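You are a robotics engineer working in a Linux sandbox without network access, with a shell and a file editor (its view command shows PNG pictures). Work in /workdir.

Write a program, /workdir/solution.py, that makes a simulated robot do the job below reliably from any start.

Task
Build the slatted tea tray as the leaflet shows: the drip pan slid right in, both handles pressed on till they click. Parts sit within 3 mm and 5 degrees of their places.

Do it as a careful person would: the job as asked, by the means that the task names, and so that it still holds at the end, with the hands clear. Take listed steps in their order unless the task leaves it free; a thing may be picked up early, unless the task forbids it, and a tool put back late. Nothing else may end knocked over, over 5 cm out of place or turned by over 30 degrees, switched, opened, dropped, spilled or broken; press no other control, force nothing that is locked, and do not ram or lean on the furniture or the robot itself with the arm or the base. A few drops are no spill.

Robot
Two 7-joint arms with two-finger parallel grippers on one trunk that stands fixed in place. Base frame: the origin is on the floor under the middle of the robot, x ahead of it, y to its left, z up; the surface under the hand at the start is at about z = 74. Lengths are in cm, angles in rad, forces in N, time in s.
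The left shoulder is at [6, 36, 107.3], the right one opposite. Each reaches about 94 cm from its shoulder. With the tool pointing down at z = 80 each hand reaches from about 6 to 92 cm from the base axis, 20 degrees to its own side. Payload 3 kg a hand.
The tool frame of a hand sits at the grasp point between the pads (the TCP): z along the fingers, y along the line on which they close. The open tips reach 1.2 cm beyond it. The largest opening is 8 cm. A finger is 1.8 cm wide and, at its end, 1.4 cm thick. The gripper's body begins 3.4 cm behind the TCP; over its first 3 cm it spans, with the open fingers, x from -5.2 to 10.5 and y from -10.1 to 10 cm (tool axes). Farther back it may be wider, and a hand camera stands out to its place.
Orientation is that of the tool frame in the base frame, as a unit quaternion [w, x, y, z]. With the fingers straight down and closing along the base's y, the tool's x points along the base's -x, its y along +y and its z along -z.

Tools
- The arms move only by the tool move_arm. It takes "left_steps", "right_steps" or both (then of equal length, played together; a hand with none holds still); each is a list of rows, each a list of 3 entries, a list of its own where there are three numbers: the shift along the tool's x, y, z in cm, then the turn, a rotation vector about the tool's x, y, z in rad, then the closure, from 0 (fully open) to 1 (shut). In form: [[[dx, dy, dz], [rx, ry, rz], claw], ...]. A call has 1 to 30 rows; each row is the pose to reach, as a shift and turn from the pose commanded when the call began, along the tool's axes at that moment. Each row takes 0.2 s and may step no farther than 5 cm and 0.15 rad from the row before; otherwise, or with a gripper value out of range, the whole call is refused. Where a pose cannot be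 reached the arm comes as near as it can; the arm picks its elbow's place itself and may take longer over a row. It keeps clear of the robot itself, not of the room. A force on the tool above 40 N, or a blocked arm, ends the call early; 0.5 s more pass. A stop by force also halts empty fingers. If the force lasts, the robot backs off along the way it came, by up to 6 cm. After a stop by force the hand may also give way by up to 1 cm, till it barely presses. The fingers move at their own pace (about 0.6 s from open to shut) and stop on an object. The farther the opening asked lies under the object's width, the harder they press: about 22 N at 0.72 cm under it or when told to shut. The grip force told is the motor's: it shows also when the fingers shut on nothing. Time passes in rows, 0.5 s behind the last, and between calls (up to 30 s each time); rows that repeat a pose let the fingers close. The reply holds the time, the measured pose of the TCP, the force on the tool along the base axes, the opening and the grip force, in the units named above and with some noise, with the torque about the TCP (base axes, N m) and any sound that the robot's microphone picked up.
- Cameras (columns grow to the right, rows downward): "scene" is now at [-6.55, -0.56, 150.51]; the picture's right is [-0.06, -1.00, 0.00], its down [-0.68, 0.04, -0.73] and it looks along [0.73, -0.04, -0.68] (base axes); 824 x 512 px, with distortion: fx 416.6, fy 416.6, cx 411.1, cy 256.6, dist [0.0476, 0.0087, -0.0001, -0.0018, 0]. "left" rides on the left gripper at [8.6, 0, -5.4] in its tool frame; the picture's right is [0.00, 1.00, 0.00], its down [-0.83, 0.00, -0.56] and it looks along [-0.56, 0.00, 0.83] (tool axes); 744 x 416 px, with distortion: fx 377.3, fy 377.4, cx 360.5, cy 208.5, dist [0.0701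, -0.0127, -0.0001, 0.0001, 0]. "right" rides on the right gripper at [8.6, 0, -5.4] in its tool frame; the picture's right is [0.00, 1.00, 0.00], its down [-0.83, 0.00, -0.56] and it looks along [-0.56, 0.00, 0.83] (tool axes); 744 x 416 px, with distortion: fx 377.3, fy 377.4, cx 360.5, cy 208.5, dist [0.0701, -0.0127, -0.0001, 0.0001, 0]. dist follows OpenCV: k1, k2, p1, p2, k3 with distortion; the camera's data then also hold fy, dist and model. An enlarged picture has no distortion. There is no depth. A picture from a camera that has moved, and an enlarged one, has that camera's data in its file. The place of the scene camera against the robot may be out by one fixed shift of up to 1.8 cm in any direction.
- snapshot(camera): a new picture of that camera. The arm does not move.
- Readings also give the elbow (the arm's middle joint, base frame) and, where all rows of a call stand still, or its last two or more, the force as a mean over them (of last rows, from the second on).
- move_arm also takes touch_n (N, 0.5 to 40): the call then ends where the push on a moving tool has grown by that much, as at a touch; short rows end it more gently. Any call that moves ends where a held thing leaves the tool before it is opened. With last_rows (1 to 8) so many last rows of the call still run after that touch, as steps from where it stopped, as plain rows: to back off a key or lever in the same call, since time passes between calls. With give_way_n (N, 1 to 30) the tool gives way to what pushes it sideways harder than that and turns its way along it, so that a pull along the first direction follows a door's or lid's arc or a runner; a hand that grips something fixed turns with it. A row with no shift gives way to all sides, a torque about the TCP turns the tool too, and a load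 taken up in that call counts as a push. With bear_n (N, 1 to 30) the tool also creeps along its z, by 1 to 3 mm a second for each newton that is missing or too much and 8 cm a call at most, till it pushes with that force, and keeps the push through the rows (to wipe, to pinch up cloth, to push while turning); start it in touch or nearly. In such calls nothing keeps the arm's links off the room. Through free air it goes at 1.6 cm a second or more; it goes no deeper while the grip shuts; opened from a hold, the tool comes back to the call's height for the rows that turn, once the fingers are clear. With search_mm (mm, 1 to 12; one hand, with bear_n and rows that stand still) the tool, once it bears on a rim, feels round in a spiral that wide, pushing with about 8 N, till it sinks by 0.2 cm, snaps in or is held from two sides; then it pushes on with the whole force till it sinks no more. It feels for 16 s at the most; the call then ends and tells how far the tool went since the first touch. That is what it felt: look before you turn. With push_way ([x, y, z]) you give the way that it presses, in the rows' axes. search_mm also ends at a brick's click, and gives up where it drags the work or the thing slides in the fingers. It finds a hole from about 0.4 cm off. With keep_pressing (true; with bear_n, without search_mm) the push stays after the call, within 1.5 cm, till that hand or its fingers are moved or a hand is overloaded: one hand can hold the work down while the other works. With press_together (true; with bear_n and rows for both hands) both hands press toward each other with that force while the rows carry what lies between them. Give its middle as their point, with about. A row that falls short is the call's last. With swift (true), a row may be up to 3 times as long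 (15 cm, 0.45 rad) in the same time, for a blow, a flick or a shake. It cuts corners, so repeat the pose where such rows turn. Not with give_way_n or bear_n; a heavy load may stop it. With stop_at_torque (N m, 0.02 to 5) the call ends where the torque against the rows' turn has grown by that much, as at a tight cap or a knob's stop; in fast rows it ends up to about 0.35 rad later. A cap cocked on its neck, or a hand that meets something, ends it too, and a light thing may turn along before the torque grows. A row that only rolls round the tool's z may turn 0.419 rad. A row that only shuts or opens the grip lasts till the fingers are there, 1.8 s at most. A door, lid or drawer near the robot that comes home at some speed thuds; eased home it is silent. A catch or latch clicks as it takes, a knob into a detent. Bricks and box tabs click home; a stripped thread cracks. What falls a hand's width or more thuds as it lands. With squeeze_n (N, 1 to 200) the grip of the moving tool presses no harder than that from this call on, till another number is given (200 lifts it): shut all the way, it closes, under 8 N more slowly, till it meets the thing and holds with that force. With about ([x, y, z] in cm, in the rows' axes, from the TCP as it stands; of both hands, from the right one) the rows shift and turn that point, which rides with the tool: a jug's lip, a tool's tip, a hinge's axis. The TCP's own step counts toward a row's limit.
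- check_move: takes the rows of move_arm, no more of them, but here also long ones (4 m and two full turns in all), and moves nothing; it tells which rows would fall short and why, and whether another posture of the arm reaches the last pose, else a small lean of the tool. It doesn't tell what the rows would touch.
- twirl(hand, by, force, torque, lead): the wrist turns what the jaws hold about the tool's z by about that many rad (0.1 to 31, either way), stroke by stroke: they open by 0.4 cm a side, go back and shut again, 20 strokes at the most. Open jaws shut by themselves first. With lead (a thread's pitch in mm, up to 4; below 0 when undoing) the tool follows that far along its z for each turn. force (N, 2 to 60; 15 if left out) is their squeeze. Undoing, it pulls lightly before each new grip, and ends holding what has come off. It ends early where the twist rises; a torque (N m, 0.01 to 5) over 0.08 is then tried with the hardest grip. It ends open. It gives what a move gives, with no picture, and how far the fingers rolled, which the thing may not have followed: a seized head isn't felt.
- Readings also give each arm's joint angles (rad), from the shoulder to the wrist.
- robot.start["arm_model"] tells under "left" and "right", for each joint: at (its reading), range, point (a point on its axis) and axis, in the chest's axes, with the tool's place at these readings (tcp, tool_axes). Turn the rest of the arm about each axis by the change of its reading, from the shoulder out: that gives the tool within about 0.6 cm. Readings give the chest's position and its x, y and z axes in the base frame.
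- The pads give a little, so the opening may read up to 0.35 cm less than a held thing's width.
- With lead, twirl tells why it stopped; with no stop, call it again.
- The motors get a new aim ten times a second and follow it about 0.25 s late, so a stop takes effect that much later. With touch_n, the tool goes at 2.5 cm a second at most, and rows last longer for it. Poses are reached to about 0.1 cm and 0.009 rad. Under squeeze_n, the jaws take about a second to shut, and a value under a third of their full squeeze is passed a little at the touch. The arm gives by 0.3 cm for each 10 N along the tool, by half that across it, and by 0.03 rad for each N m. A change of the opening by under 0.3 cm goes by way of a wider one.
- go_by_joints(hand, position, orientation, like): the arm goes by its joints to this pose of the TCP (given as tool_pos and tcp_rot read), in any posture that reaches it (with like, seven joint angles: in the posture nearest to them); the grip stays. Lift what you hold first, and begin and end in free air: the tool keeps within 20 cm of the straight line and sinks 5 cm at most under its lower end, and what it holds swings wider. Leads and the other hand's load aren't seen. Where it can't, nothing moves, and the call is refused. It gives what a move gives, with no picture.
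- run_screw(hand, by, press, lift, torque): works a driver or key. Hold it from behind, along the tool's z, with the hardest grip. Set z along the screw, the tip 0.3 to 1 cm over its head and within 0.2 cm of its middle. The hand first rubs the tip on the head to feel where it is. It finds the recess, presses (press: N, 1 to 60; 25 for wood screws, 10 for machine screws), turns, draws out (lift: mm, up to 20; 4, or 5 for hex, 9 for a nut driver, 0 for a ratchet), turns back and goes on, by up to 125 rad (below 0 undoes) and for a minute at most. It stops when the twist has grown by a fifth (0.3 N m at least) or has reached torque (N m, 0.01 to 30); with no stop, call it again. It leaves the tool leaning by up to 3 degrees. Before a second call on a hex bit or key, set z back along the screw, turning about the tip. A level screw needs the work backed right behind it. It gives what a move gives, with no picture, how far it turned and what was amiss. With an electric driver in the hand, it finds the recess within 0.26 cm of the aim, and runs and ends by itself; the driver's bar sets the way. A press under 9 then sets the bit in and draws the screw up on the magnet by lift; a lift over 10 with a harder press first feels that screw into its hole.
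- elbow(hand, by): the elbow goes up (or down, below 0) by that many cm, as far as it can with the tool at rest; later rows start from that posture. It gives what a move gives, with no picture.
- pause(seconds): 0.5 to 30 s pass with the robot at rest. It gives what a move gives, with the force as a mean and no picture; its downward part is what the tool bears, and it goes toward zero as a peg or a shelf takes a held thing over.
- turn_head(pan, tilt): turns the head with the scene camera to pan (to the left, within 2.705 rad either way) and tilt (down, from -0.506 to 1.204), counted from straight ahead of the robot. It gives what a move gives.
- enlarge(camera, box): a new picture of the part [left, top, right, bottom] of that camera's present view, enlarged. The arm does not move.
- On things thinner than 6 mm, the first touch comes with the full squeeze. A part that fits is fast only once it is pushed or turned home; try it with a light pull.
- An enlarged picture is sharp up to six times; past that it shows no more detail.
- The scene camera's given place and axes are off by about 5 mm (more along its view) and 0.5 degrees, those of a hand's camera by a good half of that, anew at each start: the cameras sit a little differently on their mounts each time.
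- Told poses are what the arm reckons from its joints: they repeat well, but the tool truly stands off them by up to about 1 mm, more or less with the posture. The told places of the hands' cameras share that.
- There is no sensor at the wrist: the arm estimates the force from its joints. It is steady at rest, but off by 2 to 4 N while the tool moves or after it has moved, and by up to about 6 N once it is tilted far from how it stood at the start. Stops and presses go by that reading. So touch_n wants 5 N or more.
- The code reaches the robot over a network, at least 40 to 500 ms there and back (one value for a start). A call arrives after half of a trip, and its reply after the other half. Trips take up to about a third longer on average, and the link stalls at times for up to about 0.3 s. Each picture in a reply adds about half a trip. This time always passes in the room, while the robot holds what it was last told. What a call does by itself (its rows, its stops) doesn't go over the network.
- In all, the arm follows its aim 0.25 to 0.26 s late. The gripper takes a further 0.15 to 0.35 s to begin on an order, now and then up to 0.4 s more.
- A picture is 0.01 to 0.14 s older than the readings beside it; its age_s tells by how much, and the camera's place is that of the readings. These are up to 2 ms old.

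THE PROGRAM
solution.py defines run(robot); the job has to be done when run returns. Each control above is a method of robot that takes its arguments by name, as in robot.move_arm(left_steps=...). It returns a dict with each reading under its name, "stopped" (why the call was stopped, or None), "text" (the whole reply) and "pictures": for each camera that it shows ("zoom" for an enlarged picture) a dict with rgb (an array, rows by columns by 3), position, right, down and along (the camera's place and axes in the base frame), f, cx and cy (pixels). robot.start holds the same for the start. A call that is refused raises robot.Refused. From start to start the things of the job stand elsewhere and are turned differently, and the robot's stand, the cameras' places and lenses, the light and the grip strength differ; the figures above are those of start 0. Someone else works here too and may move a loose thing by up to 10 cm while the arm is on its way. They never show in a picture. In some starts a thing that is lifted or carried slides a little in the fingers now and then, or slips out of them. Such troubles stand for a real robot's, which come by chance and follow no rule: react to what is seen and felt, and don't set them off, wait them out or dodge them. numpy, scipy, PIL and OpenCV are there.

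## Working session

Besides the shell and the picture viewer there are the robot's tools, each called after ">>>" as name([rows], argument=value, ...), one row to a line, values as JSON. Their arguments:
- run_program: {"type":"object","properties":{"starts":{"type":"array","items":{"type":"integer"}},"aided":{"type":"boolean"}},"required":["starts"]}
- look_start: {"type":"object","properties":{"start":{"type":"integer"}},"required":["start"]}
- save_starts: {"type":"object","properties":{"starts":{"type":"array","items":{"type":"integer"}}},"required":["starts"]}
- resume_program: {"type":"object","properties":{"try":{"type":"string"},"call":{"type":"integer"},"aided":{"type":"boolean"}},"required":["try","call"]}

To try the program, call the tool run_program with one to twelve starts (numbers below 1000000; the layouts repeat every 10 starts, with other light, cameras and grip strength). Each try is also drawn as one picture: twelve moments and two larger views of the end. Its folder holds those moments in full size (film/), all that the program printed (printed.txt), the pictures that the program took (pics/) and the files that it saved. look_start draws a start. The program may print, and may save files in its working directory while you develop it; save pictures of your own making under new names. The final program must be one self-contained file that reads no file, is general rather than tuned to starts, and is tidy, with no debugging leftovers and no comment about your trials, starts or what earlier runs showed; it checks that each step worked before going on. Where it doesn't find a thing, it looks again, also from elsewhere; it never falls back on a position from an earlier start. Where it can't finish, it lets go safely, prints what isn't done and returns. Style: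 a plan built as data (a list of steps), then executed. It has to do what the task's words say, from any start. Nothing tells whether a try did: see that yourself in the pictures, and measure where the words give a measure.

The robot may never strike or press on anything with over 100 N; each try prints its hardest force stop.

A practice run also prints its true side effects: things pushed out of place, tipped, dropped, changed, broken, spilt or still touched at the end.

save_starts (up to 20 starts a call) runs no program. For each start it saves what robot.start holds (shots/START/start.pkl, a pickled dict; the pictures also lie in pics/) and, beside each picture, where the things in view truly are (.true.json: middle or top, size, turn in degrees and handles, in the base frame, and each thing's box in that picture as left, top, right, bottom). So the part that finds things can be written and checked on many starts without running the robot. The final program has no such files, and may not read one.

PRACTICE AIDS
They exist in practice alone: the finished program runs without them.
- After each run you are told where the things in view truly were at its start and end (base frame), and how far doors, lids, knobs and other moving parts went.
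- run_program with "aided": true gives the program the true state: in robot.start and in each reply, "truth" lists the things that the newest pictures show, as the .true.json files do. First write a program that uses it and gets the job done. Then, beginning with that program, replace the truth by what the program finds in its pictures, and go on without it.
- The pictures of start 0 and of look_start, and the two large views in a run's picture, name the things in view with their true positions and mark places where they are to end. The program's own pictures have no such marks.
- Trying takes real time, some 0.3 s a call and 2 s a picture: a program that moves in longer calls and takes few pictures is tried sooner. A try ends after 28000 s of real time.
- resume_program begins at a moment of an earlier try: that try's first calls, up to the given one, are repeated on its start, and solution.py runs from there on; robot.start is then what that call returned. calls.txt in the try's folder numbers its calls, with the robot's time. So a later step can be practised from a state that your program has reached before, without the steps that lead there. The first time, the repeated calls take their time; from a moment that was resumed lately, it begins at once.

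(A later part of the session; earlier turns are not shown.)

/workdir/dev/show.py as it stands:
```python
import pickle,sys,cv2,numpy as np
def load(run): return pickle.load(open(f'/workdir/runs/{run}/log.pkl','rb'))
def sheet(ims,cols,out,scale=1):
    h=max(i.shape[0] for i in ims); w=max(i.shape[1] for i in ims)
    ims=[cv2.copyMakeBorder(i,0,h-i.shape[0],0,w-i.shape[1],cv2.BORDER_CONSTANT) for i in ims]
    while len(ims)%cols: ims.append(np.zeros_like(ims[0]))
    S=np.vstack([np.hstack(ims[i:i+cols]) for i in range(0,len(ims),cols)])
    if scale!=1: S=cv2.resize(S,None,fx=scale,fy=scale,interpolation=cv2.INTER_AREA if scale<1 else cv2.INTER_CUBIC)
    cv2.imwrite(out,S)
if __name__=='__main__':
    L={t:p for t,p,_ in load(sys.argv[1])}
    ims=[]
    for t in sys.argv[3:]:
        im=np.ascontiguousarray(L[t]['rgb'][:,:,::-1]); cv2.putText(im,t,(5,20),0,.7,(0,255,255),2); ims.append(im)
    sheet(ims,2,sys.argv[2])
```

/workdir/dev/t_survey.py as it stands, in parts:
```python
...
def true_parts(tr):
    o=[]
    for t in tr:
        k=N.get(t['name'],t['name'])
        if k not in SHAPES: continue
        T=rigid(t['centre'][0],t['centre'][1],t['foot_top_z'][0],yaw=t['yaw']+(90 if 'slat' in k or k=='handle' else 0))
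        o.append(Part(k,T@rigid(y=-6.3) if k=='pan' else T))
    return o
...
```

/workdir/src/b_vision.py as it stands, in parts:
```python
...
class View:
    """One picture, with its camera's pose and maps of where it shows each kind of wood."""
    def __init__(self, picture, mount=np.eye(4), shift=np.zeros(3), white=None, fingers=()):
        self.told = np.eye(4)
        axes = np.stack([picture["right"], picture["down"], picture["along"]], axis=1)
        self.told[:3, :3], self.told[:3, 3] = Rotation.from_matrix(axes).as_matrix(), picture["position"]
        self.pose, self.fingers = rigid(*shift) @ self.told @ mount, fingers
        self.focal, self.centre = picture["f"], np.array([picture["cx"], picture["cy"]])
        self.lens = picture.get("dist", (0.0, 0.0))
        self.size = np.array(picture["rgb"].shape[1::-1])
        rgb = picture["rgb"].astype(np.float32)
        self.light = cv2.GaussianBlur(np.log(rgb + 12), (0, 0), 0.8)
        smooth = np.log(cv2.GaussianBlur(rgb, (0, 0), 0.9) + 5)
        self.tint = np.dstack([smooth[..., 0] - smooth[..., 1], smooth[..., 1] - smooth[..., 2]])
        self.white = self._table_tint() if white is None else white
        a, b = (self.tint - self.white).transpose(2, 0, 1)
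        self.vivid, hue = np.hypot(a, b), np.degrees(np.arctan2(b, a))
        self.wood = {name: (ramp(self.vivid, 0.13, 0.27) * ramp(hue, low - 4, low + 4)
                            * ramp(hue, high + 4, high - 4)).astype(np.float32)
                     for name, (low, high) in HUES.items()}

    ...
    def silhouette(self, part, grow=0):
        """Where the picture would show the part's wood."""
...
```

View /workdir/pics/a.png

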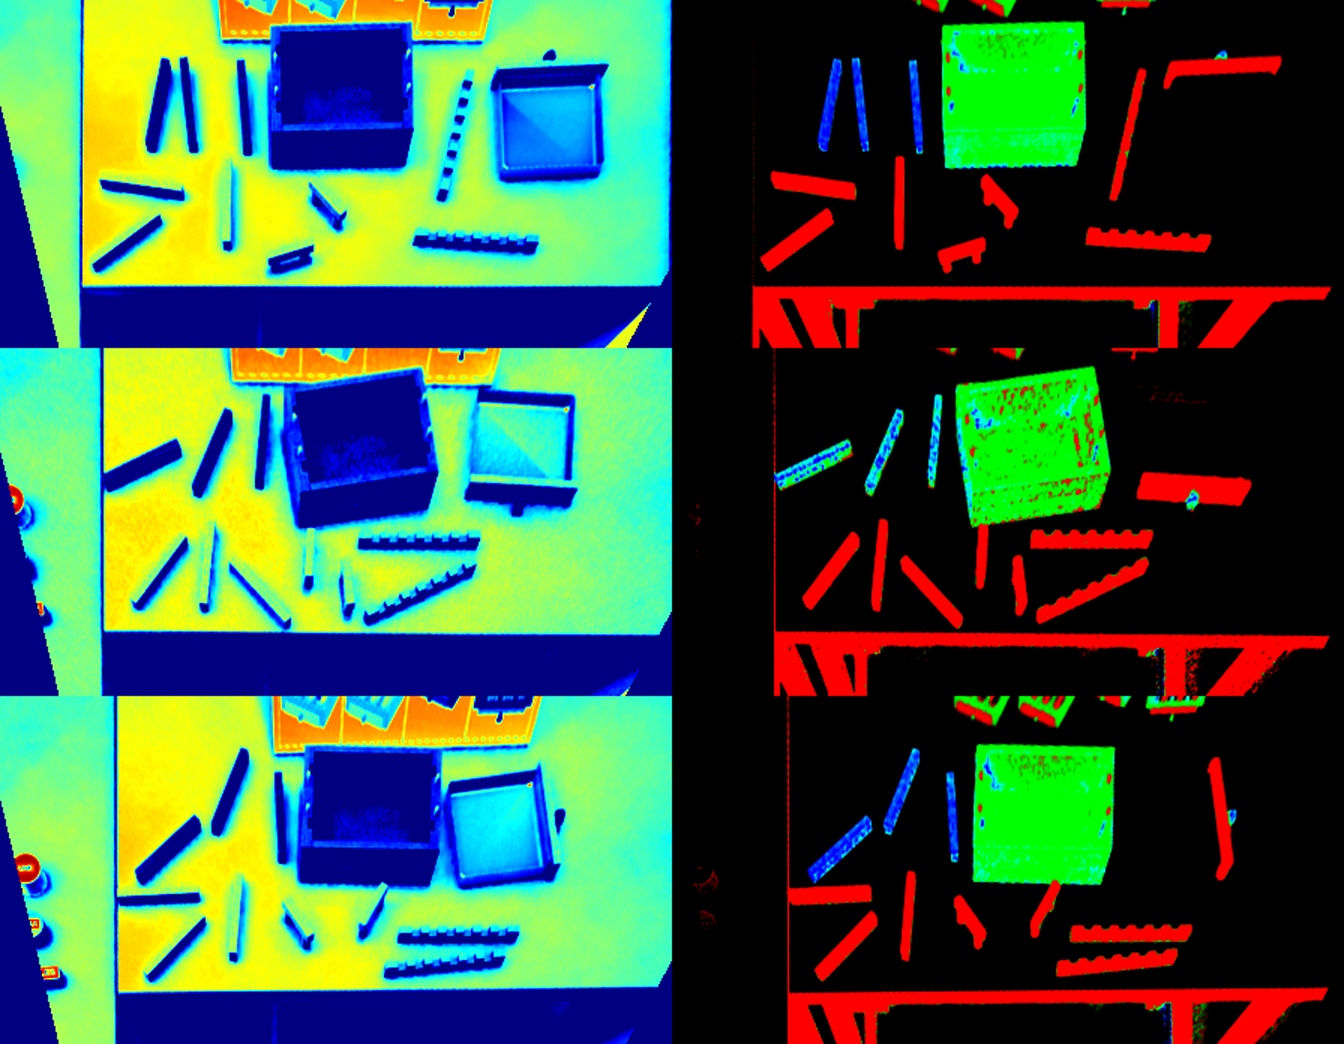

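```bash
cd /workdir; sed -i 's/(0, 0), 0.9) + 5)/(0, 0), 0.9) + 14)/' src/b_vision.py; cat > dev/t2.py <<'E'
import sys; sys.path.insert(0,'dev')
from t_survey import *
for s in range(10):
  for tag in('table','r1'):
    L={t:p for t,p,_ in load(f'004_start{s}')};tr=true_parts(L['truth'])
    v=View(L[tag])
    a,b=(v.tint-v.white).transpose(2,0,1); hue=np.degrees(np.arctan2(b,a))
    o=[]
    for k in('dark slat','frame','pale slat'):
        m=(sum(v.silhouette(p) for p in tr if p.kind==k)>0)&(cv2.erode(v.vivid,np.ones((3,3)))>.12)
        if m.sum()>50: o+=[k[0],np.percentile(hue[m],[10,50,90]).round(0),np.percentile(v.vivid[m],[10,50]).round(2)]
    print(s,tag[0],v.white,*o)
E
python3 dev/t2.py
```

```text
0 t [0.15 0.12] d [ 6.  9. 10.] [0.27 0.47] f [20. 26. 29.] [0.44 0.6 ] p [47. 50. 57.] [0.38 0.45]
0 r [0.15 0.11] d [ 2.  7. 10.] [0.25 0.38] f [19. 26. 29.] [0.42 0.58] p [48. 51. 54.] [0.43 0.48]
1 t [0.12 0.12] d [ 6.  9. 12.] [0.27 0.45] f [20. 26. 30.] [0.46 0.59] p [48. 54. 56.] [0.38 0.53]
1 r [0.1  0.11] d [ 1.  8. 24.] [0.26 0.4 ] f [16. 24. 29.] [0.39 0.56] p [46. 49. 52.] [0.41 0.46]
2 t [0.09 0.12] d [ 5.  9. 10.] [0.32 0.46] f [21. 26. 30.] [0.47 0.6 ] p [-134.   52.   56.] [0.16 0.48]
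2 r [0.15 0.14] d [-3.  6. 11.] [0.21 0.28] f [19. 25. 30.] [0.41 0.58] p [47. 50. 53.] [0.43 0.47]
3 t [0.1  0.31] d [ 8. 12. 18.] [0.28 0.37] f [16. 26. 31.] [0.44 0.6 ] p [48. 53. 56.] [0.33 0.45]
3 r [0.11 0.13] d [ 2.  7. 10.] [0.26 0.35] f [20. 26. 30.] [0.41 0.57] p [47. 50. 52.] [0.38 0.46]
4 t [0.13 0.11] d [ 4.  9. 11.] [0.27 0.44] f [20. 26. 29.] [0.43 0.57] p [47. 54. 57.] [0.38 0.52]
4 r [0.13 0.14] d [ 0.  7. 11.] [0.22 0.36] f [18. 25. 29.] [0.37 0.55] p [47. 50. 52.] [0.43 0.47]
5 t [0.09 0.11] d [ 3.  7. 10.] [0.24 0.3 ] f [18. 25. 29.] [0.41 0.6 ] p [44. 48. 56.] [0.34 0.41]
5 r [0.13 0.13] d [ 2.  7. 10.] [0.3  0.36] f [18. 25. 30.] [0.35 0.57] p [39. 51. 54.] [0.25 0.41]
6 t [0.08 0.07] d [ 3.  9. 11.] [0.29 0.41] f [22. 26. 30.] [0.47 0.59] p [48. 53. 55.] [0.38 0.52]
6 r [0.09 0.07] d [ 4.  8. 10.] [0.19 0.4 ] f [20. 25. 29.] [0.42 0.55] p [46. 48. 51.] [0.38 0.45]
7 t [0.11 0.12] d [ 2.  8. 13.] [0.31 0.39] f [20. 27. 31.] [0.46 0.6 ] p [48. 53. 56.] [0.37 0.49]
7 r [0.14 0.15] d [-3.  7. 12.] [0.21 0.41] f [18. 26. 31.] [0.41 0.59] p [44. 49. 53.] [0.31 0.44]
8 t [0.16 0.13] d [ 5.  9. 11.] [0.28 0.42] f [20. 26. 29.] [0.46 0.6 ] p [48. 53. 56.] [0.39 0.5 ]
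8 r [0.1  0.09] d [ 2.  8. 11.] [0.28 0.39] f [19. 25. 30.] [0.42 0.57] p [47. 51. 54.] [0.4  0.47]
9 t [0.14 0.11] d [ 4.  8. 12.] [0.32 0.39] f [18. 26. 30.] [0.43 0.58] p [45. 53. 56.] [0.35 0.52]
9 r [0.07 0.07] d [ 1.  7. 11.] [0.24 0.36] f [18. 25. 30.] [0.38 0.55] p [46. 49. 52.] [0.4  0.46]
```

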